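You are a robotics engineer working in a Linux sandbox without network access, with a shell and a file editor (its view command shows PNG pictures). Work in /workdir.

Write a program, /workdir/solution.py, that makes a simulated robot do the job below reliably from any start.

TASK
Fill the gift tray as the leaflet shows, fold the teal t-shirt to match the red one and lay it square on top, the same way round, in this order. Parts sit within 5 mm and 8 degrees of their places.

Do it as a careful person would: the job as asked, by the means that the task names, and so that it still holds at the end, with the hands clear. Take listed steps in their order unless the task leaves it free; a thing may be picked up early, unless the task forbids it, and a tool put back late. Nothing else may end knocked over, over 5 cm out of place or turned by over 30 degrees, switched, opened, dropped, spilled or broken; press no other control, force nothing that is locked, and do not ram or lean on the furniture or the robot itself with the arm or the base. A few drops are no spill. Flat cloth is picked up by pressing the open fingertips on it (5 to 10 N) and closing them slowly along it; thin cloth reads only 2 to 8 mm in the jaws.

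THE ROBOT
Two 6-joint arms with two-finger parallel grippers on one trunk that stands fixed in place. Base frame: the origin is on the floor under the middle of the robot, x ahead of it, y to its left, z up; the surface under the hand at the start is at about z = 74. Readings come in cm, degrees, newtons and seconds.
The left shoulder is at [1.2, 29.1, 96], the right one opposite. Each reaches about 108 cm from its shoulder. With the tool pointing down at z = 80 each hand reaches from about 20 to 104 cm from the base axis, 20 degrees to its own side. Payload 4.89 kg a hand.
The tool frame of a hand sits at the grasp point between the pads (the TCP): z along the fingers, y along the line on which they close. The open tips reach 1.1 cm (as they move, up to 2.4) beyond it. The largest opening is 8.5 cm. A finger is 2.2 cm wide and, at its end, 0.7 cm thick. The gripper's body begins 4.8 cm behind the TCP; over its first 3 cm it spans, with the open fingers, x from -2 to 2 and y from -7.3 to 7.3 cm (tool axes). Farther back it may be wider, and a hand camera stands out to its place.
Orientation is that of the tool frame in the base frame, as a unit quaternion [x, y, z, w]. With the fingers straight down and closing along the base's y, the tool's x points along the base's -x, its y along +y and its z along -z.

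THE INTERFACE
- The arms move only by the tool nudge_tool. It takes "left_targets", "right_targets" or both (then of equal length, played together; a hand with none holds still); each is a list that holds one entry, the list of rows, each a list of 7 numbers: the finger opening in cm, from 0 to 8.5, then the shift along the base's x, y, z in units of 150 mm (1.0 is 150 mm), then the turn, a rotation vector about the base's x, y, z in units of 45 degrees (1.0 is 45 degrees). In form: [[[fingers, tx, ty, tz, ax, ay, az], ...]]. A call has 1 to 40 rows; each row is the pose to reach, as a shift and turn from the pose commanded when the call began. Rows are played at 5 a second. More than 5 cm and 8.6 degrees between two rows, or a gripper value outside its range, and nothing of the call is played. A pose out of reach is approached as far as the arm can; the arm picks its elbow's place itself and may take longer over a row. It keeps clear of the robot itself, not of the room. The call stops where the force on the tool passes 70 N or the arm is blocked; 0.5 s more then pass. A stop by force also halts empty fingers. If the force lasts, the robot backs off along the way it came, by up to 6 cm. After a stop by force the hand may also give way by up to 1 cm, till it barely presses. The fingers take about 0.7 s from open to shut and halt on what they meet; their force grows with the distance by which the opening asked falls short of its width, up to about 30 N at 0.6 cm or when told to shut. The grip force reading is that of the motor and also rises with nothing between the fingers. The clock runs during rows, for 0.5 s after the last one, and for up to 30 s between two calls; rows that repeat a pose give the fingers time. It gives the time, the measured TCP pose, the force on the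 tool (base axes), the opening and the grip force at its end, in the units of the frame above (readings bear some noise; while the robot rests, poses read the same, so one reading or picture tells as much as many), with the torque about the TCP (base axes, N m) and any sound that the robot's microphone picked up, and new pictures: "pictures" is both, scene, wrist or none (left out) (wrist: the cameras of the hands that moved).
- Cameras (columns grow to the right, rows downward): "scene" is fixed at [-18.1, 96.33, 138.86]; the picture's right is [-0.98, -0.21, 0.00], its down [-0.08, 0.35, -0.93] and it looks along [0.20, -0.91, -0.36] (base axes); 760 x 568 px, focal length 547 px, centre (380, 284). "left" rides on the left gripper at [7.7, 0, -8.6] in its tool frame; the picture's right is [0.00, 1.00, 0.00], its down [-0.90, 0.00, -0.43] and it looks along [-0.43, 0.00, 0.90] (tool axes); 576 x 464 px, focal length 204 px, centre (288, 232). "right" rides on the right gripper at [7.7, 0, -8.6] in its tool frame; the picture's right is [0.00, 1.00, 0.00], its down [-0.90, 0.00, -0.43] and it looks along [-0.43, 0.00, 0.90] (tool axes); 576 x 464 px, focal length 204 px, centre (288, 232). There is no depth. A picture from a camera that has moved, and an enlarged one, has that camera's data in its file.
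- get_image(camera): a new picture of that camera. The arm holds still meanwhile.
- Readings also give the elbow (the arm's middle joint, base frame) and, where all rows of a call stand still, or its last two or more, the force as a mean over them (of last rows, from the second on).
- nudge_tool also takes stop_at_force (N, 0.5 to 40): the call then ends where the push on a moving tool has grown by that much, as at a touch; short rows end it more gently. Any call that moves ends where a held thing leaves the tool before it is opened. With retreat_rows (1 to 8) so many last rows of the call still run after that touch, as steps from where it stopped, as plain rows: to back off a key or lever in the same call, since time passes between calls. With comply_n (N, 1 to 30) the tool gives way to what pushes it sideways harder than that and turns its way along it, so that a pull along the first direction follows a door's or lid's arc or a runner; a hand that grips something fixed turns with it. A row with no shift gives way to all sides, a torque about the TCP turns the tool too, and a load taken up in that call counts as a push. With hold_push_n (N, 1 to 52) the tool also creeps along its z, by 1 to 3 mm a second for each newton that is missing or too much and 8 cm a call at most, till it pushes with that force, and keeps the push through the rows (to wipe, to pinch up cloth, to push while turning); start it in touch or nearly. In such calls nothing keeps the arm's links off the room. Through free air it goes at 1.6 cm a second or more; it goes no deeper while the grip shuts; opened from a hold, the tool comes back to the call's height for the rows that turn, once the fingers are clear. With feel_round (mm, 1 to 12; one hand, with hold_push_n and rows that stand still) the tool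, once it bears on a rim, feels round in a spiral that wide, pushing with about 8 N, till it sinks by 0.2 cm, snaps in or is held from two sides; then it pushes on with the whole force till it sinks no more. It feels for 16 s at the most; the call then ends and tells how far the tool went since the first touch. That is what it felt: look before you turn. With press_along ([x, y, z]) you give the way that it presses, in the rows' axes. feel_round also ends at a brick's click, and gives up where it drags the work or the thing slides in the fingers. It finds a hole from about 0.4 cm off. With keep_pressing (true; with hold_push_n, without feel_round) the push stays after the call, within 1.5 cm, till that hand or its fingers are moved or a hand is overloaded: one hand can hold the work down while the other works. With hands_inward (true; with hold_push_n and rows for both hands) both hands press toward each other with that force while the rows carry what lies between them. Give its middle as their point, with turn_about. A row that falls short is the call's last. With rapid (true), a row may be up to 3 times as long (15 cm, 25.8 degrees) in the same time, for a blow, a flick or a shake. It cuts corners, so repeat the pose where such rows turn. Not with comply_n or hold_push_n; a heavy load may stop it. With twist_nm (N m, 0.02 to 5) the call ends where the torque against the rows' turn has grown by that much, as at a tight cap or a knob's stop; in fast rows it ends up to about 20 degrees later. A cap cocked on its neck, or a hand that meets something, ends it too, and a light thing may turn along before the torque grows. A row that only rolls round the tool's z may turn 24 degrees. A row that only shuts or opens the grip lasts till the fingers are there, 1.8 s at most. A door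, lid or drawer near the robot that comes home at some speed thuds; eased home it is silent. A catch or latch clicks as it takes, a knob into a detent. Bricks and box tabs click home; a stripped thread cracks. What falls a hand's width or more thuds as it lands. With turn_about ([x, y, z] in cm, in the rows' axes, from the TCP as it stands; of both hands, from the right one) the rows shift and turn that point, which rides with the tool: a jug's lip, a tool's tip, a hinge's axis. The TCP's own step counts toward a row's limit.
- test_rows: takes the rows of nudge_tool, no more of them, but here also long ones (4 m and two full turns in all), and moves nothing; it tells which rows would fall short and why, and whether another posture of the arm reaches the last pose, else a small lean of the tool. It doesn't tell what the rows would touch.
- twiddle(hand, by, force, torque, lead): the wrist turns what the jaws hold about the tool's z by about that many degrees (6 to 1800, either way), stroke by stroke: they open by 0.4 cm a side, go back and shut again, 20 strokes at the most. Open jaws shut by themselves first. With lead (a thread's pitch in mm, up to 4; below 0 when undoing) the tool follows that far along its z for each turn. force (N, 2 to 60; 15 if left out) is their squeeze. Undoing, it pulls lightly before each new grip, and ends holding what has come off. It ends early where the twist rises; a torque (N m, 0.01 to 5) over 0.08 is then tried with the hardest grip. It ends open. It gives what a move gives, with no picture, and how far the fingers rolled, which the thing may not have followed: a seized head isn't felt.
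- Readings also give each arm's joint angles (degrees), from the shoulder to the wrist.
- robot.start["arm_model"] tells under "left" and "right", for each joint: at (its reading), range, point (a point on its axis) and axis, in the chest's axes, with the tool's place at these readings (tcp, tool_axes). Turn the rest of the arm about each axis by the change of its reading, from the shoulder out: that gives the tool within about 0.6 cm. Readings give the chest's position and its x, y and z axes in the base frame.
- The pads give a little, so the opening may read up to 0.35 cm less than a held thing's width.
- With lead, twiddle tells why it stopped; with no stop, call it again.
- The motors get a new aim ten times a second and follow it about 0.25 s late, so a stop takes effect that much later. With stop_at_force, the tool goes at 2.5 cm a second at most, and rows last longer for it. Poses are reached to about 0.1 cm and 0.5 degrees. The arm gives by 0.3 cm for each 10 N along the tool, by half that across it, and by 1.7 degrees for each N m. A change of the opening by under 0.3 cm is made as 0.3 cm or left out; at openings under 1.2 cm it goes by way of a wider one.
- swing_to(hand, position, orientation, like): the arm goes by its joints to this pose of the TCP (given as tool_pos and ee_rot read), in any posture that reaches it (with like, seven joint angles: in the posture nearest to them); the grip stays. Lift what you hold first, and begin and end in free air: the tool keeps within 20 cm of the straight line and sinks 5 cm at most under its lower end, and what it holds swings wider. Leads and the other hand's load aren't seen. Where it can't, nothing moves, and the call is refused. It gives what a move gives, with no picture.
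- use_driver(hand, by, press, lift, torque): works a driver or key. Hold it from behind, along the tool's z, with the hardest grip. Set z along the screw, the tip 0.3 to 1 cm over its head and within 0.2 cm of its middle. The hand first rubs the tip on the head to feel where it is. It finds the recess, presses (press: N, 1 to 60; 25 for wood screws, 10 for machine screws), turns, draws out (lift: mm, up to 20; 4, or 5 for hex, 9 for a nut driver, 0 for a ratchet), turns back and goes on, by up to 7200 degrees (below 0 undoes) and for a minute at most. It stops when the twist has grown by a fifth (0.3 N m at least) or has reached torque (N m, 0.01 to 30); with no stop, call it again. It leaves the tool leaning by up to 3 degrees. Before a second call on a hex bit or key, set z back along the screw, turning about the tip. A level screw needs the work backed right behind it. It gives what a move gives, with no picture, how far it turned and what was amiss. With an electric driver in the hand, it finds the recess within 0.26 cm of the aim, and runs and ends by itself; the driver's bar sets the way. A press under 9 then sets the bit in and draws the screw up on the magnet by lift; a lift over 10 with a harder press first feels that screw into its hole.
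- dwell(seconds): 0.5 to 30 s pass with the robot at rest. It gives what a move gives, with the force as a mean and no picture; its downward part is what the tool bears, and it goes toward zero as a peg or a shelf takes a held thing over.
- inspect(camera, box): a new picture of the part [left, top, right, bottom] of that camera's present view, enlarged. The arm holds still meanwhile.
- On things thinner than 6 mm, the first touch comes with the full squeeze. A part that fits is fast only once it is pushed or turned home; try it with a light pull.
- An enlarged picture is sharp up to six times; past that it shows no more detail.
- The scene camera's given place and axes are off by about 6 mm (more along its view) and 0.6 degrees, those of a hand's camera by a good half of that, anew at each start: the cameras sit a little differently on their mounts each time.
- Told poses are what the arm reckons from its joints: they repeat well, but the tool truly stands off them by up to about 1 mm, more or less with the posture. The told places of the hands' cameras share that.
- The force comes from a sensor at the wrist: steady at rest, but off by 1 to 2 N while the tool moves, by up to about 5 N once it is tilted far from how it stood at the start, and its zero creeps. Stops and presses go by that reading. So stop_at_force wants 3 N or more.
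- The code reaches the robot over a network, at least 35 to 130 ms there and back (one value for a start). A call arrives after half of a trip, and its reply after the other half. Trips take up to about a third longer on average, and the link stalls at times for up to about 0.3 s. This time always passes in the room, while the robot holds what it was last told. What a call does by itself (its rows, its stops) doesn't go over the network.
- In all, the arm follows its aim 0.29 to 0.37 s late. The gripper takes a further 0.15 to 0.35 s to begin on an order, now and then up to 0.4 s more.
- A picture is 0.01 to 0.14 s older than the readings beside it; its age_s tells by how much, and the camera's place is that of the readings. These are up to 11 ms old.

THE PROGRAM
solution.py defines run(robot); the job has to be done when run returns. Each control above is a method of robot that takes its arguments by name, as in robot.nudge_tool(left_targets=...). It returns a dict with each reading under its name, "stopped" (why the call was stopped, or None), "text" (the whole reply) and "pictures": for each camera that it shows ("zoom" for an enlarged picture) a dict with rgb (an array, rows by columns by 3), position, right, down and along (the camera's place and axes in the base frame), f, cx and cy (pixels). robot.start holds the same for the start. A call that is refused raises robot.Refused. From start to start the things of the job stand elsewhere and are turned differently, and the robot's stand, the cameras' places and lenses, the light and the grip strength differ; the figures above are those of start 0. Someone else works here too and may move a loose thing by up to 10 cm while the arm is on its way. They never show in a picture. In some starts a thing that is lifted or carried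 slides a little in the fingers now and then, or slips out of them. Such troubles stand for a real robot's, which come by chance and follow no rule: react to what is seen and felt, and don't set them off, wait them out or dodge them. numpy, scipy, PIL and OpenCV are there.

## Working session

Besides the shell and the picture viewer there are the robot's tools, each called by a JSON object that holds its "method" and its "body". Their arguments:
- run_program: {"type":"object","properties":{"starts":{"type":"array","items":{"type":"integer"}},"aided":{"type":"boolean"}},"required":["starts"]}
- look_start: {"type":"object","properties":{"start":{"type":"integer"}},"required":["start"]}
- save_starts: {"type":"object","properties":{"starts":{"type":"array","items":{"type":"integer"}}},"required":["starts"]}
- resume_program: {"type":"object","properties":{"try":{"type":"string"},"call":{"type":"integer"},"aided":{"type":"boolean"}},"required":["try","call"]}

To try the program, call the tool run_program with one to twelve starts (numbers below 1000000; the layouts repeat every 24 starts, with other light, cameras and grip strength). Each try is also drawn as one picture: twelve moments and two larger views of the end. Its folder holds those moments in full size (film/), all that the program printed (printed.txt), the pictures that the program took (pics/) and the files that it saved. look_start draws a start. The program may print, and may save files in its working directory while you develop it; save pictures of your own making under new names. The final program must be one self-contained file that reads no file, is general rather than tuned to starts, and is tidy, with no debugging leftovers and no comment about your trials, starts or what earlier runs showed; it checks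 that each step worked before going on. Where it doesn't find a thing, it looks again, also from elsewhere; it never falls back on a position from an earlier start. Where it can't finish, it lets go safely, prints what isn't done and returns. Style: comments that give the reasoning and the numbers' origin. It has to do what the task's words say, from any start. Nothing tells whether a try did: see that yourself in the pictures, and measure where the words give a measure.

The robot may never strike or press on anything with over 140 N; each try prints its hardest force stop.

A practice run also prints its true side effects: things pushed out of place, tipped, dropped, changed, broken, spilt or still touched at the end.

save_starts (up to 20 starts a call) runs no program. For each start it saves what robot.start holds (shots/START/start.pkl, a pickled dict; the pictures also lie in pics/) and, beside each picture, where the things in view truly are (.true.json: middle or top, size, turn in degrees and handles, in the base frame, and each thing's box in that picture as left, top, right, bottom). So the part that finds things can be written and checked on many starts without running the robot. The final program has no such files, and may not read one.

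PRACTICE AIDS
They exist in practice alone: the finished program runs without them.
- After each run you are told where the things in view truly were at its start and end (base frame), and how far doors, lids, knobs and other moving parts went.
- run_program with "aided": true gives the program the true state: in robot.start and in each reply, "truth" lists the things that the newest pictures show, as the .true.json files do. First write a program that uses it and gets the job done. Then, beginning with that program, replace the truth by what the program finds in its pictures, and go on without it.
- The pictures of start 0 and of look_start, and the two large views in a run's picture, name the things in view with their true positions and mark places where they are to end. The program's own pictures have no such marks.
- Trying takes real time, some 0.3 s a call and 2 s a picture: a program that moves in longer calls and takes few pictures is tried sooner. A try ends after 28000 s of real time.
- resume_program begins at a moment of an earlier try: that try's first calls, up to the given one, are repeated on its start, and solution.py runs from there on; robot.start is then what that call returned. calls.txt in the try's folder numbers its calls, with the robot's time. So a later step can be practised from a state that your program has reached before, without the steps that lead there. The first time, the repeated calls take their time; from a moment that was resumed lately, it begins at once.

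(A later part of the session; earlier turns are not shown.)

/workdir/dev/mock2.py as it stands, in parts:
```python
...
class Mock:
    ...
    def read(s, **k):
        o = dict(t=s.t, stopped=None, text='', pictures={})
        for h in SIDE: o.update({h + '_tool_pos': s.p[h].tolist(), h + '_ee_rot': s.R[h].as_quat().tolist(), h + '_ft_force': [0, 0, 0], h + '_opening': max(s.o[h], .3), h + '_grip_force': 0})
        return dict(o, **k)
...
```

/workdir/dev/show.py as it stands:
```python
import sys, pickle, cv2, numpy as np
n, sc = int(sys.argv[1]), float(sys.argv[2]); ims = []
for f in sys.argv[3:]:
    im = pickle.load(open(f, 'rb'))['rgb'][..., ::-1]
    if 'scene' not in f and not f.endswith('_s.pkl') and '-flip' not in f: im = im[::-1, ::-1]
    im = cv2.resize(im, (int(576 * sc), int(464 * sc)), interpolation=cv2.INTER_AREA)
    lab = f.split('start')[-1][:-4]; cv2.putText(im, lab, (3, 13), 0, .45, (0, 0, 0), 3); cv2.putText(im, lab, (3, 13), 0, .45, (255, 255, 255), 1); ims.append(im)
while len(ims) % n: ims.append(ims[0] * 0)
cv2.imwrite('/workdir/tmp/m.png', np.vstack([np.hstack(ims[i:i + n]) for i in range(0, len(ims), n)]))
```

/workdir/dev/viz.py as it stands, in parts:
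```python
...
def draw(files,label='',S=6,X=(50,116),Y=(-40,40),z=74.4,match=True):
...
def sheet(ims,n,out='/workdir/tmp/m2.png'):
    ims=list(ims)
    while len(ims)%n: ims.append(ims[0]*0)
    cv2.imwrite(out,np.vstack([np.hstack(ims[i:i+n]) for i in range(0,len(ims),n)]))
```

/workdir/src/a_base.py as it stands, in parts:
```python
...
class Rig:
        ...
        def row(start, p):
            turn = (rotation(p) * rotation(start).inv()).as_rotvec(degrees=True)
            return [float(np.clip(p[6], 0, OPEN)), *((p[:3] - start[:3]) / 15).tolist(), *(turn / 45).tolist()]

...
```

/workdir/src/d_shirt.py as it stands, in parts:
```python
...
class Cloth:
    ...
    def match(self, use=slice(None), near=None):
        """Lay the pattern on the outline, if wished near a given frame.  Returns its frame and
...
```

{"method": "run_program", "body": {"starts": [12,13,14,15,16,17,18,19,20,21,22,23], "aided": true}}

```text
start 12: the program ran to its end; ended at 597 s after 343 calls; force stops 0; side effects: none; picture: runs/018_start12/film.png
truly, at the start (base frame, cm): gift bracelet middle [68.3, -41.3, 74.9], turned -66.0 degrees; coiled leather strap middle [81.7, -42.2, 75.1], turned -167.0 degrees; gift bracelet middle [66.1, -25.2, 74.9], turned -131.0 degrees; coin purse middle [74.3, -28.8, 74.9], turned -99.0 degrees; coin purse middle [73.2, -14.1, 74.9], turned 152.0 degrees; teal t-shirt middle [95.1, -25.4, 77.0], its own corners (two of the hem, then the upper outer ends) [[91.5, -25.1, 74.1], [90.8, -19.3, 74.2], [90.0, -23.4, 76.3], [98.4, -24.5, 74.1]], the middle of its top edge [96.7, -18.3, 74.3], 21% lying open
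truly, at the end (base frame, cm): gift bracelet middle [72.4, -54.3, 78.5], turned -56.0 degrees; coiled leather strap middle [72.3, -63.0, 78.7], turned -89.0 degrees; gift bracelet middle [72.4, -71.6, 78.5], turned -134.0 degrees; coin purse middle [66.9, -58.3, 78.5], turned -90.0 degrees; coin purse middle [66.8, -67.6, 78.5], turned -90.0 degrees; teal t-shirt middle [70.9, 0.5, 74.9], its own corners (two of the hem, then the upper outer ends) [[67.4, 26.8, 74.2], [82.2, 7.3, 74.2], [74.6, -10.5, 75.4], [87.8, 3.0, 75.1]], the middle of its top edge [72.8, -17.8, 74.2], 49% lying open
EXC n g
    if time.time() - T0 > OPT.get('limit', 3500): raise GiveUp('dev time limit')
                                                  ^^^^^^^^^^^^^^^^^^^^^^^^^^^^^^
<run_path>.GiveUp: dev time limit

start 13: the program ran to its end; ended at 567 s after 315 calls; force stops 0; side effects: none; picture: runs/018_start13/film.png
truly, at the start (base frame, cm): gift bracelet middle [68.4, -38.4, 74.9], turned -146.0 degrees; coiled leather strap middle [81.8, -40.4, 75.1], turned 147.0 degrees; gift bracelet middle [66.6, -29.4, 74.9], turned -6.0 degrees; coin purse middle [74.5, -30.0, 74.9], turned 97.0 degrees; coin purse middle [66.3, -15.4, 74.9], turned -39.0 degrees; teal t-shirt middle [93.2, -23.6, 77.0], its own corners (two of the hem, then the upper outer ends) [[89.9, -22.0, 74.1], [91.6, -16.4, 74.2], [89.3, -19.8, 76.3], [96.6, -24.0, 74.1]], the middle of its top edge [97.4, -17.7, 74.3], 21% lying open; card gift tray middle [83.5, -58.0, 76.2], turned -90.0 degrees; folded red t-shirt middle [88.9, -57.9, 75.4], turned -90.0 degrees
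truly, at the end (base frame, cm): gift bracelet middle [72.4, -49.3, 78.5], turned -145.0 degrees; coiled leather strap middle [72.4, -58.1, 78.7], turned -89.0 degrees; gift bracelet middle [72.3, -66.6, 78.5], turned -6.0 degrees; coin purse middle [66.9, -53.3, 78.5], turned -90.0 degrees; coin purse middle [66.9, -62.6, 78.5], turned -91.0 degrees; teal t-shirt middle [87.9, -59.4, 78.7], its own corners (two of the hem, then the upper outer ends) [[96.1, -53.7, 77.9], [97.4, -59.9, 78.1], [89.1, -64.2, 78.4], [86.5, -62.3, 80.5]], the middle of its top edge [94.7, -58.1, 77.9], 24% lying open; folded red t-shirt middle [88.9, -57.9, 75.4], turned -90.0 degrees; leaflet middle [114.8, -57.0, 87.3], turned -90.0 degrees; card gift tray middle [83.5, -58.0, 76.2], turned -90.0 degrees; ribbon reel middle [89.0, -84.0, 75.2], turned -90.0 degrees; ribbon reel middle [96.2, -84.0, 75.2], turned -90.0 degrees; ribbon reel middle [103.4, -84.0, 75.2], turned -90.0 degrees; ribbon reel middle [92.0, -90.6, 75.2], turned -90.0 degrees; ribbon reel middle [110.6, -84.0, 75.2], turned -90.0 degrees; ribbon reel middle [99.2, -90.6, 75.2], turned -90.0 degrees

start 14: the program ran to its end; ended at 628 s after 349 calls; force stops 0; side effects: none; picture: runs/018_start14/film.png
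truly, at the start (base frame, cm): gift bracelet middle [83.0, -35.9, 74.9], turned 5.0 degrees; coiled leather strap middle [74.7, -35.3, 75.1], turned 145.0 degrees; gift bracelet middle [69.1, -20.0, 74.9], turned 168.0 degrees; coin purse middle [76.8, -11.8, 74.9], turned 107.0 degrees; coin purse middle [69.1, -3.1, 74.9], turned 138.0 degrees; teal t-shirt middle [91.6, -22.4, 77.0], its own corners (two of the hem, then the upper outer ends) [[88.1, -21.4, 74.1], [88.8, -15.5, 74.2], [87.1, -19.3, 76.3], [95.0, -22.2, 74.1]], the middle of its top edge [94.7, -15.9, 74.3], 21% lying open; card gift tray middle [83.5, -58.0, 76.2], turned -90.0 degrees
truly, at the end (base frame, cm): gift bracelet middle [72.3, -49.3, 78.5], turned 5.0 degrees; coiled leather strap middle [72.4, -58.0, 78.7], turned -89.0 degrees; gift bracelet middle [72.4, -66.6, 78.5], turned 167.0 degrees; coin purse middle [67.0, -53.5, 78.5], turned -90.0 degrees; coin purse middle [67.0, -62.6, 78.5], turned -89.0 degrees; teal t-shirt middle [71.7, -3.0, 74.8], its own corners (two of the hem, then the upper outer ends) [[67.8, 23.9, 74.8], [76.1, 9.7, 75.1], [75.7, -22.1, 75.7], [86.4, 4.1, 74.1]], the middle of its top edge [74.3, -18.9, 74.2], 54% lying open
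EXC n g
    if time.time() - T0 > OPT.get('limit', 3500): raise GiveUp('dev time limit')
                                                  ^^^^^^^^^^^^^^^^^^^^^^^^^^^^^^
<run_path>.GiveUp: dev time limit

start 15: the program ran to its end; ended at 652 s after 376 calls; force stops 0; side effects: none; picture: runs/018_start15/film.png
truly, at the start (base frame, cm): gift bracelet middle [74.0, -37.7, 74.9], turned 4.0 degrees; coiled leather strap middle [82.2, -36.6, 75.1], turned -61.0 degrees; gift bracelet middle [76.9, -28.6, 74.9], turned -179.0 degrees; coin purse middle [67.6, -29.5, 74.9], turned -100.0 degrees; coin purse middle [72.3, -13.2, 74.9], turned -11.0 degrees; teal t-shirt middle [92.3, -21.9, 77.0], its own corners (two of the hem, then the upper outer ends) [[88.6, -22.0, 74.1], [87.5, -16.3, 74.2], [87.0, -20.4, 76.3], [95.5, -20.8, 74.1]], the middle of its top edge [93.2, -14.8, 74.3], 21% lying open; card gift tray middle [83.5, -58.0, 76.2], turned -90.0 degrees; folded red t-shirt middle [88.9, -57.9, 75.4], turned -90.0 degrees
truly, at the end (base frame, cm): gift bracelet middle [72.3, -49.3, 78.5], turned -7.0 degrees; coiled leather strap middle [72.4, -58.0, 78.7], turned -91.0 degrees; gift bracelet middle [72.2, -66.7, 78.5], turned -179.0 degrees; coin purse middle [67.0, -53.3, 78.5], turned -90.0 degrees; coin purse middle [66.9, -62.6, 78.5], turned -90.0 degrees; teal t-shirt middle [71.7, -6.8, 74.9], its own corners (two of the hem, then the upper outer ends) [[74.5, -26.3, 74.2], [68.9, -26.3, 74.2], [71.0, 3.4, 74.6], [79.6, 4.1, 74.1]], the middle of its top edge [70.1, 11.9, 74.2], 57% lying open
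EXC n g
    if time.time() - T0 > OPT.get('limit', 3500): raise GiveUp('dev time limit')
                                                  ^^^^^^^^^^^^^^^^^^^^^^^^^^^^^^
<run_path>.GiveUp: dev time limit

start 16: the program ran to its end; ended at 684 s after 396 calls; force stops 0; side effects: none; picture: runs/018_start16/film.png
truly, at the start (base frame, cm): gift bracelet middle [65.6, -36.0, 74.9], turned 95.0 degrees; coiled leather strap middle [86.1, -38.3, 75.1], turned -67.0 degrees; gift bracelet middle [78.0, -1.5, 74.9], turned -169.0 degrees; coin purse middle [74.7, -39.7, 74.9], turned 171.0 degrees; coin purse middle [72.2, -26.5, 74.9], turned 29.0 degrees; teal t-shirt middle [92.5, -19.9, 77.0], its own corners (two of the hem, then the upper outer ends) [[89.4, -17.9, 74.1], [91.7, -12.5, 74.2], [89.0, -15.7, 76.3], [95.9, -20.7, 74.1]], the middle of its top edge [97.3, -14.5, 74.3], 21% lying open; card gift tray middle [83.5, -58.0, 76.2], turned -90.0 degrees
truly, at the end (base frame, cm): gift bracelet middle [72.3, -49.3, 78.5], turned 96.0 degrees; coiled leather strap middle [72.3, -57.9, 78.7], turned -90.0 degrees; gift bracelet middle [72.4, -66.6, 78.5], turned -178.0 degrees; coin purse middle [66.9, -53.3, 78.5], turned -90.0 degrees; coin purse middle [66.8, -62.6, 78.5], turned -90.0 degrees; teal t-shirt middle [86.6, -57.7, 78.9], its own corners (two of the hem, then the upper outer ends) [[94.2, -48.4, 75.4], [96.8, -62.6, 77.0], [86.7, -55.4, 80.9], [86.2, -61.8, 79.0]], the middle of its top edge [94.2, -59.1, 78.0], 25% lying open; folded red t-shirt middle [88.9, -57.9, 75.4], turned -90.0 degrees; leaflet middle [114.8, -57.0, 87.3], turned -90.0 degrees; card gift tray middle [83.5, -58.0, 76.2], turned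 -90.0 degrees; ribbon reel middle [89.0, -84.0, 75.2], turned -90.0 degrees; ribbon reel middle [96.2, -84.0, 75.2], turned -90.0 degrees; ribbon reel middle [103.4, -84.0, 75.2], turned -90.0 degrees; ribbon reel middle [110.6, -84.0, 75.2], turned -90.0 degrees; ribbon reel middle [92.0, -90.6, 75.2], turned -90.0 degrees; ribbon reel middle [99.2, -90.6, 75.2], turned -90.0 degrees

start 17: the program ran to its end; ended at 617 s after 354 calls; force stops 0; side effects: none; picture: runs/018_start17/film.png
truly, at the start (base frame, cm): gift bracelet middle [85.2, -37.2, 74.9], turned -139.0 degrees; coiled leather strap middle [65.7, -33.5, 75.1], turned -176.0 degrees; gift bracelet middle [72.8, -18.0, 74.9], turned -45.0 degrees; coin purse middle [75.0, -30.5, 74.9], turned 27.0 degrees; coin purse middle [69.0, -6.2, 74.9], turned -95.0 degrees; teal t-shirt middle [91.4, -22.8, 77.0], its own corners (two of the hem, then the upper outer ends) [[87.8, -22.5, 74.1], [87.4, -16.6, 74.2], [86.4, -20.7, 76.3], [94.8, -22.1, 74.1]], the middle of its top edge [93.3, -15.9, 74.3], 21% lying open; card gift tray middle [83.5, -58.0, 76.2], turned -90.0 degrees
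truly, at the end (base frame, cm): gift bracelet middle [72.2, -49.4, 78.5], turned -137.0 degrees; coiled leather strap middle [72.3, -58.1, 78.7], turned -89.0 degrees; gift bracelet middle [72.4, -66.7, 78.5], turned -45.0 degrees; coin purse middle [67.0, -53.4, 78.5], turned -90.0 degrees; coin purse middle [66.9, -62.7, 78.5], turned -90.0 degrees; teal t-shirt middle [73.0, 6.1, 74.6], its own corners (two of the hem, then the upper outer ends) [[90.8, -10.5, 75.2], [90.2, 17.5, 74.1], [66.4, 30.8, 74.8], [66.6, -15.8, 74.6]], the middle of its top edge [73.3, 7.0, 74.6], 70% lying open
EXC n g
    if time.time() - T0 > OPT.get('limit', 3500): raise GiveUp('dev time limit')
                                                  ^^^^^^^^^^^^^^^^^^^^^^^^^^^^^^
<run_path>.GiveUp: dev time limit

start 18: the program ran to its end; ended at 398 s after 240 calls; force stops 0; side effects: none; picture: runs/018_start18/film.png
truly, at the start (base frame, cm): gift bracelet middle [72.8, -35.0, 74.9], turned -65.0 degrees; coiled leather strap middle [83.0, -28.3, 75.1], turned -163.0 degrees; gift bracelet middle [82.7, -5.3, 74.9], turned -43.0 degrees; coin purse middle [80.5, 4.6, 74.9], turned 156.0 degrees; coin purse middle [72.2, -24.6, 74.9], turned -98.0 degrees; teal t-shirt middle [96.7, -14.7, 77.0], its own corners (two of the hem, then the upper outer ends) [[93.1, -13.9, 74.1], [93.4, -8.1, 74.2], [92.0, -12.0, 76.3], [100.1, -14.3, 74.1]], the middle of its top edge [99.3, -8.0, 74.3], 21% lying open; card gift tray middle [88.5, -53.0, 76.2], turned -90.0 degrees; folded red t-shirt middle [94.0, -52.9, 75.4], turned -90.0 degrees
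truly, at the end (base frame, cm): gift bracelet middle [77.3, -44.4, 78.5], turned -125.0 degrees; coiled leather strap middle [77.3, -53.0, 78.7], turned -89.0 degrees; gift bracelet middle [77.3, -61.6, 78.5], turned -63.0 degrees; coin purse middle [71.8, -48.4, 78.5], turned -90.0 degrees; coin purse middle [71.9, -57.7, 78.5], turned -90.0 degrees; teal t-shirt middle [86.1, -42.5, 77.5], its own corners (two of the hem, then the upper outer ends) [[100.3, -53.7, 78.8], [89.5, -54.8, 79.0], [84.7, -34.6, 76.0], [78.7, -37.6, 77.6]], the middle of its top edge [77.8, -28.6, 74.4], 33% lying open; folded red t-shirt middle [94.0, -52.9, 75.4], turned -90.0 degrees; card gift tray middle [88.5, -53.0, 76.2], turned -90.0 degrees; leaflet middle [119.9, -52.0, 87.3], turned -90.0 degrees; ribbon reel middle [94.0, -79.0, 75.2], turned -90.0 degrees; ribbon reel middle [101.2, -79.0, 75.2], turned -90.0 degrees; ribbon reel middle [108.4, -79.0, 75.2], turned -90.0 degrees; ribbon reel middle [97.0, -85.6, 75.2], turned -90.0 degrees

start 19: the program ran to its end; ended at 330 s after 222 calls; force stops 0; side effects: none; picture: runs/018_start19/film.png
truly, at the start (base frame, cm): gift bracelet middle [68.9, -31.8, 74.9], turned -89.0 degrees; coiled leather strap middle [82.5, -33.1, 75.1], turned 115.0 degrees; gift bracelet middle [68.1, -16.7, 74.9], turned -108.0 degrees; coin purse middle [76.9, -25.5, 74.9], turned -176.0 degrees; coin purse middle [69.7, -6.0, 74.9], turned 5.0 degrees; teal t-shirt middle [88.1, -18.3, 77.0], its own corners (two of the hem, then the upper outer ends) [[84.6, -17.2, 74.2], [85.6, -11.4, 74.2], [83.7, -15.1, 76.3], [91.6, -18.3, 74.1]], the middle of its top edge [91.4, -12.0, 74.2], 21% lying open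; card gift tray middle [83.5, -53.0, 76.2], turned -90.0 degrees
truly, at the end (base frame, cm): gift bracelet middle [72.3, -44.4, 78.5], turned -99.0 degrees; coiled leather strap middle [72.4, -53.0, 78.7], turned -91.0 degrees; gift bracelet middle [72.4, -61.6, 78.5], turned -112.0 degrees; coin purse middle [66.9, -48.3, 78.5], turned -90.0 degrees; coin purse middle [66.9, -57.7, 78.5], turned -90.0 degrees; teal t-shirt middle [80.7, -41.6, 77.3], its own corners (two of the hem, then the upper outer ends) [[88.3, -56.6, 77.4], [85.1, -55.6, 76.6], [69.7, -31.9, 74.5], [81.6, -33.2, 76.3]], the middle of its top edge [76.0, -32.6, 74.2], 29% lying open; folded red t-shirt middle [89.0, -52.9, 75.4], turned -90.0 degrees; leaflet middle [114.9, -52.0, 87.3], turned -90.0 degrees; card gift tray middle [83.5, -53.0, 76.2], turned -90.0 degrees; ribbon reel middle [89.0, -79.0, 75.2], turned -90.0 degrees; ribbon reel middle [96.2, -79.0, 75.2], turned -90.0 degrees; ribbon reel middle [103.4, -79.0, 75.2], turned -90.0 degrees; ribbon reel middle [110.6, -79.0, 75.2], turned -90.0 degrees; ribbon reel middle [92.0, -85.6, 75.2], turned -90.0 degrees; ribbon reel middle [99.2, -85.6, 75.2], turned -90.0 degrees

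start 20: the program ran to its end; ended at 670 s after 366 calls; force stops 0; side effects: none; picture: runs/018_start20/film.png
truly, at the start (base frame, cm): gift bracelet middle [73.3, -43.4, 74.9], turned -70.0 degrees; coiled leather strap middle [86.8, -41.5, 75.1], turned 116.0 degrees; gift bracelet middle [81.0, -32.6, 74.9], turned -73.0 degrees; coin purse middle [75.0, -17.1, 74.9], turned -71.0 degrees; coin purse middle [83.9, -2.4, 74.9], turned 76.0 degrees; teal t-shirt middle [95.1, -27.9, 77.0], its own corners (two of the hem, then the upper outer ends) [[91.7, -26.5, 74.1], [93.0, -20.8, 74.2], [90.9, -24.4, 76.3], [98.5, -28.1, 74.1]], the middle of its top edge [98.8, -21.7, 74.3], 21% lying open
truly, at the end (base frame, cm): gift bracelet middle [77.3, -54.4, 78.5], turned -60.0 degrees; coiled leather strap middle [77.4, -63.1, 78.7], turned -89.0 degrees; gift bracelet middle [77.4, -71.6, 78.5], turned -63.0 degrees; coin purse middle [72.0, -58.4, 78.5], turned -90.0 degrees; coin purse middle [72.0, -67.6, 78.5], turned -91.0 degrees; teal t-shirt middle [73.6, 2.3, 75.1], its own corners (two of the hem, then the upper outer ends) [[79.1, 22.3, 74.2], [76.8, 23.9, 74.4], [82.7, -6.8, 74.5], [77.1, -9.6, 74.1]], the middle of its top edge [72.7, -14.6, 75.7], 50% lying open
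EXC n g
    if time.time() - T0 > OPT.get('limit', 3500): raise GiveUp('dev time limit')
                                                  ^^^^^^^^^^^^^^^^^^^^^^^^^^^^^^
<run_path>.GiveUp: dev time limit

start 21: the program ran to its end; ended at 346 s after 222 calls; force stops 0; side effects: none; picture: runs/018_start21/film.png
truly, at the start (base frame, cm): gift bracelet middle [64.7, -38.5, 74.9], turned -90.0 degrees; coiled leather strap middle [85.6, -38.9, 75.1], turned 151.0 degrees; gift bracelet middle [68.2, -15.6, 74.9], turned 115.0 degrees; coin purse middle [71.3, -29.7, 74.9], turned 12.0 degrees; coin purse middle [74.5, -5.6, 74.9], turned 160.0 degrees; teal t-shirt middle [93.4, -18.5, 77.0], its own corners (two of the hem, then the upper outer ends) [[90.1, -17.0, 74.1], [91.6, -11.4, 74.2], [89.3, -14.9, 76.3], [96.8, -18.9, 74.1]], the middle of its top edge [97.4, -12.5, 74.3], 21% lying open; card gift tray middle [83.5, -58.0, 76.2], turned -90.0 degrees
truly, at the end (base frame, cm): gift bracelet middle [72.4, -49.2, 78.5], turned -89.0 degrees; coiled leather strap middle [72.5, -57.8, 78.7], turned -89.0 degrees; gift bracelet middle [72.4, -66.6, 78.5], turned 105.0 degrees; coin purse middle [66.8, -53.3, 78.5], turned -90.0 degrees; coin purse middle [66.9, -62.5, 78.5], turned -90.0 degrees; teal t-shirt middle [85.9, -57.7, 79.3], its own corners (two of the hem, then the upper outer ends) [[87.6, -49.4, 81.5], [88.8, -60.0, 76.7], [91.1, -55.0, 78.4], [87.7, -61.2, 77.8]], the middle of its top edge [95.0, -57.4, 78.4], 23% lying open; folded red t-shirt middle [89.0, -57.9, 75.4], turned -90.0 degrees; leaflet middle [114.9, -57.0, 87.3], turned -90.0 degrees; card gift tray middle [83.5, -58.0, 76.2], turned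 -90.0 degrees; ribbon reel middle [89.0, -84.0, 75.2], turned -90.0 degrees; ribbon reel middle [96.2, -84.0, 75.2], turned -90.0 degrees; ribbon reel middle [103.4, -84.0, 75.2], turned -90.0 degrees; ribbon reel middle [110.6, -84.0, 75.2], turned -90.0 degrees; ribbon reel middle [92.0, -90.6, 75.2], turned -90.0 degrees; ribbon reel middle [99.2, -90.6, 75.2], turned -90.0 degrees

start 22: the program ran to its end; ended at 358 s after 227 calls; force stops 0; side effects: none; picture: runs/018_start22/film.png
truly, at the start (base frame, cm): gift bracelet middle [72.8, -27.8, 74.9], turned 69.0 degrees; coiled leather strap middle [86.7, -36.8, 75.1], turned 140.0 degrees; gift bracelet middle [74.7, -1.5, 74.9], turned -116.0 degrees; coin purse middle [77.3, -39.2, 74.9], turned -139.0 degrees; coin purse middle [68.1, -16.0, 74.9], turned 0.0 degrees; teal t-shirt middle [92.9, -25.6, 77.0], its own corners (two of the hem, then the upper outer ends) [[89.4, -24.5, 74.1], [90.2, -18.7, 74.2], [88.4, -22.5, 76.3], [96.3, -25.6, 74.1]], the middle of its top edge [96.1, -19.2, 74.3], 21% lying open
truly, at the end (base frame, cm): gift bracelet middle [72.4, -49.3, 78.5], turned 59.0 degrees; coiled leather strap middle [72.4, -58.0, 78.7], turned -89.0 degrees; gift bracelet middle [72.4, -66.7, 78.5], turned -135.0 degrees; coin purse middle [66.9, -53.3, 78.5], turned -90.0 degrees; coin purse middle [67.0, -62.6, 78.5], turned -90.0 degrees; teal t-shirt middle [79.8, -42.4, 77.2], its own corners (two of the hem, then the upper outer ends) [[82.4, -54.8, 76.6], [84.1, -55.1, 76.9], [84.1, -35.7, 76.0], [79.9, -34.6, 77.9]], the middle of its top edge [77.7, -34.9, 74.1], 29% lying open; folded red t-shirt middle [89.0, -57.9, 75.4], turned -90.0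 degrees; leaflet middle [114.9, -57.0, 87.3], turned -90.0 degrees; card gift tray middle [83.5, -58.0, 76.2], turned -90.0 degrees; ribbon reel middle [89.0, -84.0, 75.2], turned -90.0 degrees; ribbon reel middle [96.2, -84.0, 75.2], turned -90.0 degrees; ribbon reel middle [103.4, -84.0, 75.2], turned -90.0 degrees; ribbon reel middle [110.6, -84.0, 75.2], turned -90.0 degrees; ribbon reel middle [92.0, -90.6, 75.2], turned -90.0 degrees; ribbon reel middle [99.2, -90.6, 75.2], turned -90.0 degrees

start 23: the program ran to its end; ended at 445 s after 260 calls; force stops 0; side effects: none; picture: runs/018_start23/film.png
truly, at the start (base frame, cm): gift bracelet middle [68.4, -29.9, 74.9], turned 6.0 degrees; coiled leather strap middle [91.1, -38.1, 75.1], turned 13.0 degrees; gift bracelet middle [82.6, -13.8, 74.9], turned -44.0 degrees; coin purse middle [76.7, -38.5, 74.9], turned -102.0 degrees; coin purse middle [72.6, -5.0, 74.9], turned -77.0 degrees; teal t-shirt middle [99.2, -17.5, 77.0], its own corners (two of the hem, then the upper outer ends) [[95.6, -17.4, 74.1], [94.9, -11.5, 74.2], [94.1, -15.6, 76.3], [102.5, -16.6, 74.1]], the middle of its top edge [100.7, -10.5, 74.3], 21% lying open; card gift tray middle [88.5, -58.0, 76.2], turned -90.0 degrees
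truly, at the end (base frame, cm): gift bracelet middle [77.3, -49.3, 78.5], turned -5.0 degrees; coiled leather strap middle [77.4, -57.9, 78.7], turned -90.0 degrees; gift bracelet middle [77.4, -66.6, 78.5], turned -54.0 degrees; coin purse middle [71.9, -53.3, 78.5], turned -90.0 degrees; coin purse middle [72.0, -62.7, 78.5], turned -90.0 degrees; teal t-shirt middle [86.4, -48.7, 77.8], its own corners (two of the hem, then the upper outer ends) [[71.8, -31.5, 74.8], [90.7, -35.0, 74.2], [86.2, -65.4, 77.3], [89.0, -46.4, 80.0]], the middle of its top edge [98.9, -56.5, 77.9], 42% lying open; folded red t-shirt middle [94.0, -57.9, 75.4], turned -90.0 degrees; card gift tray middle [88.5, -58.0, 76.2], turned -90.0 degrees; leaflet middle [119.9, -57.0, 87.3], turned -90.0 degrees; ribbon reel middle [94.0, -84.0, 75.2], turned -90.0 degrees; ribbon reel middle [101.2, -84.0, 75.2], turned -90.0 degrees; ribbon reel middle [108.4, -84.0, 75.2], turned -90.0 degrees; ribbon reel middle [97.0, -90.6, 75.2], turned -90.0 degrees
```

```bash
cd /workdir && for s in $(seq 12 23); do echo "== $s"; grep -E "^(HEAP|gap|near_fold|far [0-9]|strip|parcel|in tray|the |a move|plain|print)" runs/018_start$s/log.txt | sed -E "s/, 'near_lean.*//; s/\[\('left.*//; s/([0-9]\.[0-9]{2})[0-9]+/\1/g; s/'//g; s/near_fold \[[^]]*\]/nf/; s/  +/ /g" | tr '\n' ';' | cut -c1-900; echo; done; cat > dev/late.py <<'E'
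import sys,re
exec(open('/workdir/dev/viz.py').read())
# near fold, strip and parcel scans of every attempt that reached the far fold
run=sys.argv[1]; ims=[]
for s in sys.argv[2:]:
    d=f'/workdir/runs/{run}_start{s}/'; fs=[]; row=[]
    for l in open(d+'log.txt'):
        if '_scan_r' in l: fs.append(d+l.split()[-1]+'.pkl')
        if re.match(r'far \d|strip|parcel',l):
            if l.startswith('far'): ims+=row+[row[0]*0]*(3-len(row)) if row else []; row=[]
            row.append(draw(fs[-2:],f'{s}:{fs[-2].split("/")[-1][:3]}',S=5.5,X=(57,103),Y=(-26,32),match=False,z=74.6))
    if row: ims+=row+[row[0]*0]*(3-len(row))
sheet(ims,6)
E
python3 dev/late.py 018 $(seq 12 23)
```

```text
== 12
HEAP 0 [ 88.84 -24.5 ];plain gap 44.68;plain gap 47.02;plain gap 51.21;gap 36.5 {tilt: 9, extra: -0.5;print 4;nf flat 0.51 [7.84 7.59] 5.80 0.12;gap 30.5 {tilt: 9, extra: 1.5;print 2826;nf flat 0.69 [4.77 7.57] 0.28 1.56;gap 32.7 {tilt: 2, extra: -0.5;print 0;nf flat 0.77 [6.69 8.55] 0.16 0.0;far 17.6 ;strip [69.33 1.59 88.71] [43.08 17.74] 0.93;parcel [69.13 -8.71 88.61] [22.05 17.93] 0.93;the cloth slipped out;plain gap 41.97;gap 36.2 {tilt: 2, extra: -0.5;print 3222;nf flat 0.43 [10.67 5.21] 1.05 10.87;plain gap 46.14;

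== 13
HEAP 1 [ 90.57 -12.36];plain gap 42.39;plain gap 43.10;gap 37.6 {tilt: 9, extra: 1.5;print 372;nf flat 0.2 [ 6.6 12.63] 1.65 46.75;plain gap 46.10;a move was cut short;plain gap 50.53;gap 36.8 {tilt: 2, extra: 1.5;print 2997;nf flat 0.75 [8.38 7.86] 0.21 17.75;gap 33.9 {tilt: 9, extra: -0.5;print 0;nf flat 0.76 [7.81 9.55] 0.18 0.0;far 17.6 ;strip [70.95 2.78 89.72] [44.38 18.05] 0.92;parcel [70.75 -7.81 89.8 ] [22.07 18.05] 0.93;in tray [ 1.01 -1.04] 6.62 [21.96 18.73] 0.76 0.0;

== 14
HEAP 2 [91.78 -9.28];plain gap 38.74;gap 34.9 {tilt: 2, extra: 1.5;print 0;nf flat 0.48 [ 25.35 -27.59] 74.05 0.0;gap 35.7 {tilt: 9, extra: -0.5;print 766;nf flat 0.24 [ 15.04 -25.05] 75.95 19.18;the cloth slipped out;plain gap 47.74;plain gap 47.48;plain gap 49.35;gap 29.1 {tilt: 2, extra: 1.5;print 2;nf flat 0.4 [ 35.55 -44.67] 63.35 0.06;plain gap 36.02;plain gap 48.71;

== 15
HEAP 3 [ 90.61 -33.3 ];plain gap 30.39;plain gap 46.83;gap 48.3 {tilt: 9, extra: 1.5;gap 34.1 {tilt: 9, extra: 1.5;print 0;nf flat 0.67 [5.28 8.64] 0.62 0.0;gap 35.4 {tilt: 2, extra: -0.5;print 2397;nf flat 0.8 [ 1.03 10.85] 1.33 0.0;gap 35.6 {tilt: 2, extra: -0.5;print 0;nf flat 0.71 [ 8.88 11.46] 0.28 0.0;the far side is out of reach;plain gap 43.33;gap 35.7 {tilt: 2, extra: 1.5;print 0;nf flat 0.42 [10.98 -2.11] 2.57 0.0;gap 45.6 {tilt: 9, extra: -0.5;gap 35.0 {tilt: 9, extra: 1.5;print 8;nf flat 0.42 [ 34.62 -48.55] 59.80 0.06;plain gap 31.99;

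== 16
HEAP 4 [ 91.84 -15. ];the cloth slipped out;plain gap 48.87;gap 34.4 {tilt: 9, extra: 1.5;print 0;nf flat 0.32 [9.95 1.09] 10.49 0.0;gap 27.3 {tilt: 9, extra: -0.5;gap 25.7 {tilt: 9, extra: -0.5;plain gap 48.68;gap 33.6 {tilt: 9, extra: -0.5;print 14;nf flat 0.4 [12.11 2.44] 3.74 0.06;plain gap 50.08;gap 31.8 {tilt: 2, extra: 1.5;print 2;nf flat 0.4 [8.4 3.63] 0.63 0.0;plain gap 46.07;plain gap 50.35;gap 35.4 {tilt: 2, extra: -0.5;print 2667;nf flat 0.46 [5.89 8.28] 7.36 25.93;gap 31.7 {tilt: 2, extra: 1.5;print 0;nf flat 0.66 [6.92 7. ] 0.28 0.0;far 17.6 ;strip [ 69.85 2.56 -88.6 ] [42.49 19.13] 0.89;parcel [ 69.8 12.89 -89.53] [21.8 19.48] 0.89;in tray [-0.67 1.7 ] -4.73 [20.46 21.19] 0.84 17.87;

== 17
HEAP 5 [ 85.36 -20.5 ];a move was cut short;plain gap 42.88;gap 35.7 {tilt: 9, extra: 1.5;print 0;nf flat 0.36 [9.53 4.23] 0.56 0.0;gap 27.1 {tilt: 2, extra: -0.5;plain gap 49.13;gap 34.9 {tilt: 2, extra: 1.5;print 0;nf flat 0.57 [7.74 5.3 ] 0.43 0.0;gap 32.9 {tilt: 9, extra: -0.5;print 2498;nf flat 0.7 [6.31 9.48] 0.26 4.62;gap 36.1 {tilt: 2, extra: -0.5;print 39;nf flat 0.59 [-1.82 12.61] 1.29 0.06;gap 32.7 {tilt: 2, extra: -0.5;print 2391;nf flat 0.52 [6.51 8.32] 0.38 4.0;plain gap 44.58;plain gap 45.06;plain gap 46.40;

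== 18
HEAP 0 [ 90.62 -12. ];a move was cut short;plain gap 42.72;gap 32.8 {tilt: 9, extra: -0.5;print 2520;nf flat 0.75 [3.85 9.97] 0.34 0.0;gap 36.3 {tilt: 2, extra: 1.5;print 14;nf flat 0.88 [8.11 9.33] 0.28 0.0;far 17.6 ;strip [ 74.1 0.38 -87.93] [43.8 17.45] 0.93;parcel [ 73.69 11.28 -88.28] [21.39 17.54] 0.94;in tray [-6.21 10.18] 42.68 [15.93 36.74] 0.72 0.0;

== 19
HEAP 1 [83.82 -7.31];plain gap 39.30;gap 36.7 {tilt: 9, extra: -0.5;print 0;nf flat 0.79 [ 8.42 11.62] 0.54 0.31;far 17.6 ;strip [69.21 4.17 90.41] [43.45 17.27] 0.93;parcel [69.42 -6.68 91.24] [21.61 17.55] 0.93;in tray [-7.14 10.48] 25.91 [16.35 35.29] 0.67 41.31;

== 20
HEAP 2 [ 96.54 -14.95];plain gap 36.28;gap 35.4 {tilt: 9, extra: -0.5;print 0;nf flat 0.46 [8.64 1.77] 2.23 0.12;gap 35.4 {tilt: 2, extra: -0.5;print 1455;nf flat 0.54 [9.22 5.91] 0.99 16.12;gap 35.5 {tilt: 9, extra: -0.5;print 3;nf flat 0.53 [8.41 7.65] 0.48 0.25;gap 33.8 {tilt: 2, extra: 1.5;print 1781;nf flat 0.52 [7.35 3.09] 0.14 0.0;plain gap 40.42;plain gap 39.43;gap 41.7 {tilt: 2, extra: -0.5;plain gap 42.48;plain gap 44.48;plain gap 37.33;plain gap 37.14;

== 21
HEAP 3 [ 89.09 -27.86];plain gap 51.17;gap 34.8 {tilt: 2, extra: 1.5;print 2662;nf flat 0.46 [9.83 5.61] 0.81 3.93;gap 37.0 {tilt: 2, extra: 1.5;print 8;nf flat 0.81 [10.01 8.31] 0.39 0.0;far 19.8 ;strip [ 72.68 -1.57 -84.41] [44.05 20.34] 0.86;parcel [ 71.97 8.58 -84.07] [22.69 20.98] 0.89;in tray [-2.22 1. ] -40.40 [22.74 19.35] 0.68 0.06;

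== 22
HEAP 4 [ 91.04 -22.76];a move was cut short;plain gap 50.26;gap 34.6 {tilt: 9, extra: -0.5;print 0;nf flat 0.55 [7.39 9.03] 0.60 0.0;far 17.6 ;strip [69.34 5.91 87.05] [42.48 17.93] 0.90;parcel [68.93 -4.49 87.74] [21.31 18.03] 0.90;in tray [-7.92 13.07] 23.61 [15.73 35.33] 0.62 4.18;

== 23
HEAP 5 [ 93.12 -15.48];plain gap 48.89;gap 32.8 {tilt: 2, extra: 1.5;print 32;nf flat 0.42 [8.55 9.09] 4.70 0.0;plain gap 50.85;gap 34.2 {tilt: 2, extra: 1.5;print 3357;nf flat 0.58 [6.11 6.93] 0.66 3.5;gap 31.9 {tilt: 2, extra: -0.5;print 0;nf flat 0.56 [7.34 7.52] 0.33 0.25;far 17.6 ;strip [75.66 1.87 90.14] [41.63 20.73] 0.81;parcel [75.84 -8.16 92.2 ] [21.61 20.65] 0.87;in tray [-7.7 11.24] 17.23 [21.6 36.88] 0.69 0.0;
```

View /workdir/tmp/m2.png

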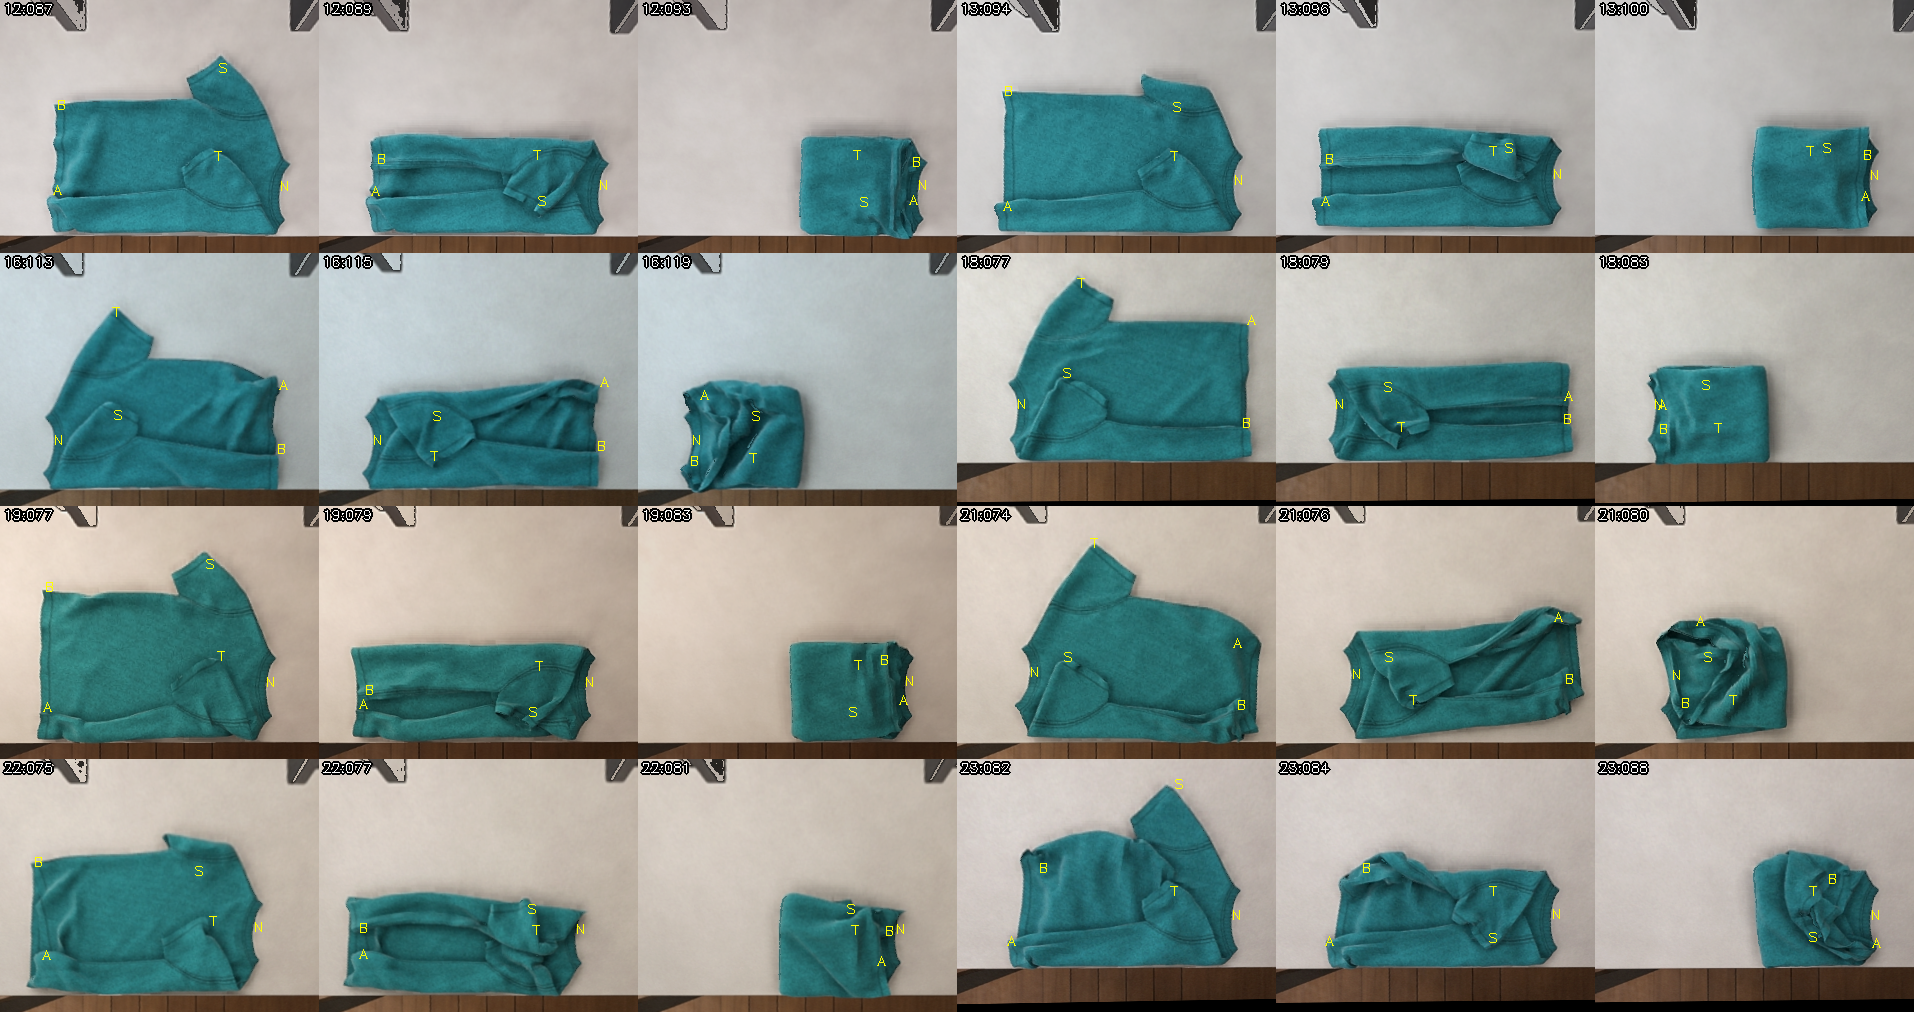

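```bash
cd /workdir && python3 dev/show.py 4 0.7 $(for s in 13 16 21 19 18; do ls runs/018_start$s/*_hanging_l.pkl runs/018_start$s/*_above_l.pkl runs/018_start$s/*_placed_l.pkl runs/018_start$s/*look_in_tray_rz.pkl | sort | tail -4; done); for s in 13 18 19 12; do grep -A9 "^parcel" runs/018_start$s/log.txt | grep -v " pic \| test" | cut -c1-150 | head -5; done
```

```text
parcel [70.75 -7.81 89.8 ] [22.07 18.05] 0.939311365127585
#302 t539.4 r2911 pinch<put_in_tray<fold<run | r [70.8, -16.2, 76.5] F[-2.2, 1.2, 11.6] o4.61 g1.7 
#303 t541.9 r2931 pinch<put_in_tray<fold | r [70.8, -14.1, 76.8] F[-1.0, -2.3, 10.8] o0.36 g41.8 
#304 t546.0 r2958 put_in_tray<fold<run | r [70.8, 1.6, 102.3] F[-0.2, 0.1, -1.2] o0.32 g42.0 
#307 t551.2 r2997 put_in_tray<fold<run | r [79.1, -58.2, 102.3] F[-0.2, 0.1, -0.7] o0.32 g41.6 
parcel [ 73.69  11.28 -88.28] [21.39 17.54] 0.946868205871677
#227 t373.8 r1978 pinch<put_in_tray<fold<run | r [73.3, 19.7, 76.7] F[-2.7, -2.0, 10.3] o4.61 g1.8 
#228 t375.5 r2001 pinch<put_in_tray<fold | r [73.4, 17.4, 76.8] F[-0.6, -1.8, 8.3] o0.32 g28.7 
#229 t378.4 r2031 put_in_tray<fold<run | r [74.0, 2.1, 101.7] F[-0.4, -0.6, -0.6] o0.32 g29.1 
#232 t383.6 r2086 put_in_tray<fold<run | r [84.4, -53.0, 101.8] F[-1.0, -0.1, -0.3] o0.27 g28.9 
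parcel [69.42 -6.68 91.24] [21.61 17.55] 0.9324408986595327
#209 t305.6 r1482 pinch<put_in_tray<fold<run | r [69.6, -14.9, 76.6] F[-2.3, 2.8, 13.1] o4.6 g4.0 
#210 t308.0 r1516 pinch<put_in_tray<fold | r [69.7, -12.9, 76.9] F[-1.1, -2.7, 13.8] o0.2 g44.6 
#211 t310.9 r1553 put_in_tray<fold<run | r [69.2, 2.6, 101.8] F[0.0, 0.1, -0.7] o0.2 g44.6 
#214 t315.8 r1601 put_in_tray<fold<run | r [79.4, -53.0, 101.9] F[0.1, 1.2, -0.5] o0.2 g44.7 
parcel [69.13 -8.71 88.61] [22.05 17.93] 0.9366706965973922
#268 t449.0 r2676 pinch<put_in_tray<fold<run | r [69.0, -17.3, 76.6] F[-0.5, 2.0, 12.7] o4.64 g2.6 
#269 t451.5 r2695 pinch<put_in_tray<fold | r [69.1, -15.2, 76.9] F[-0.6, -0.3, 3.5] o0.0 g30.3 stopped in row 5 (right hand): the held thing left the 
the cloth slipped out
#270 t452.8 r2705 let_go<fold<run<run | l [65.9, 36.0, 106.6] F[-0.5, 0.0, 0.3] o4.52 g0.0 | r [69.1, -15.2, 77.3] F[0.3, 0.3, 0.1] o4.48 g0.0 
```

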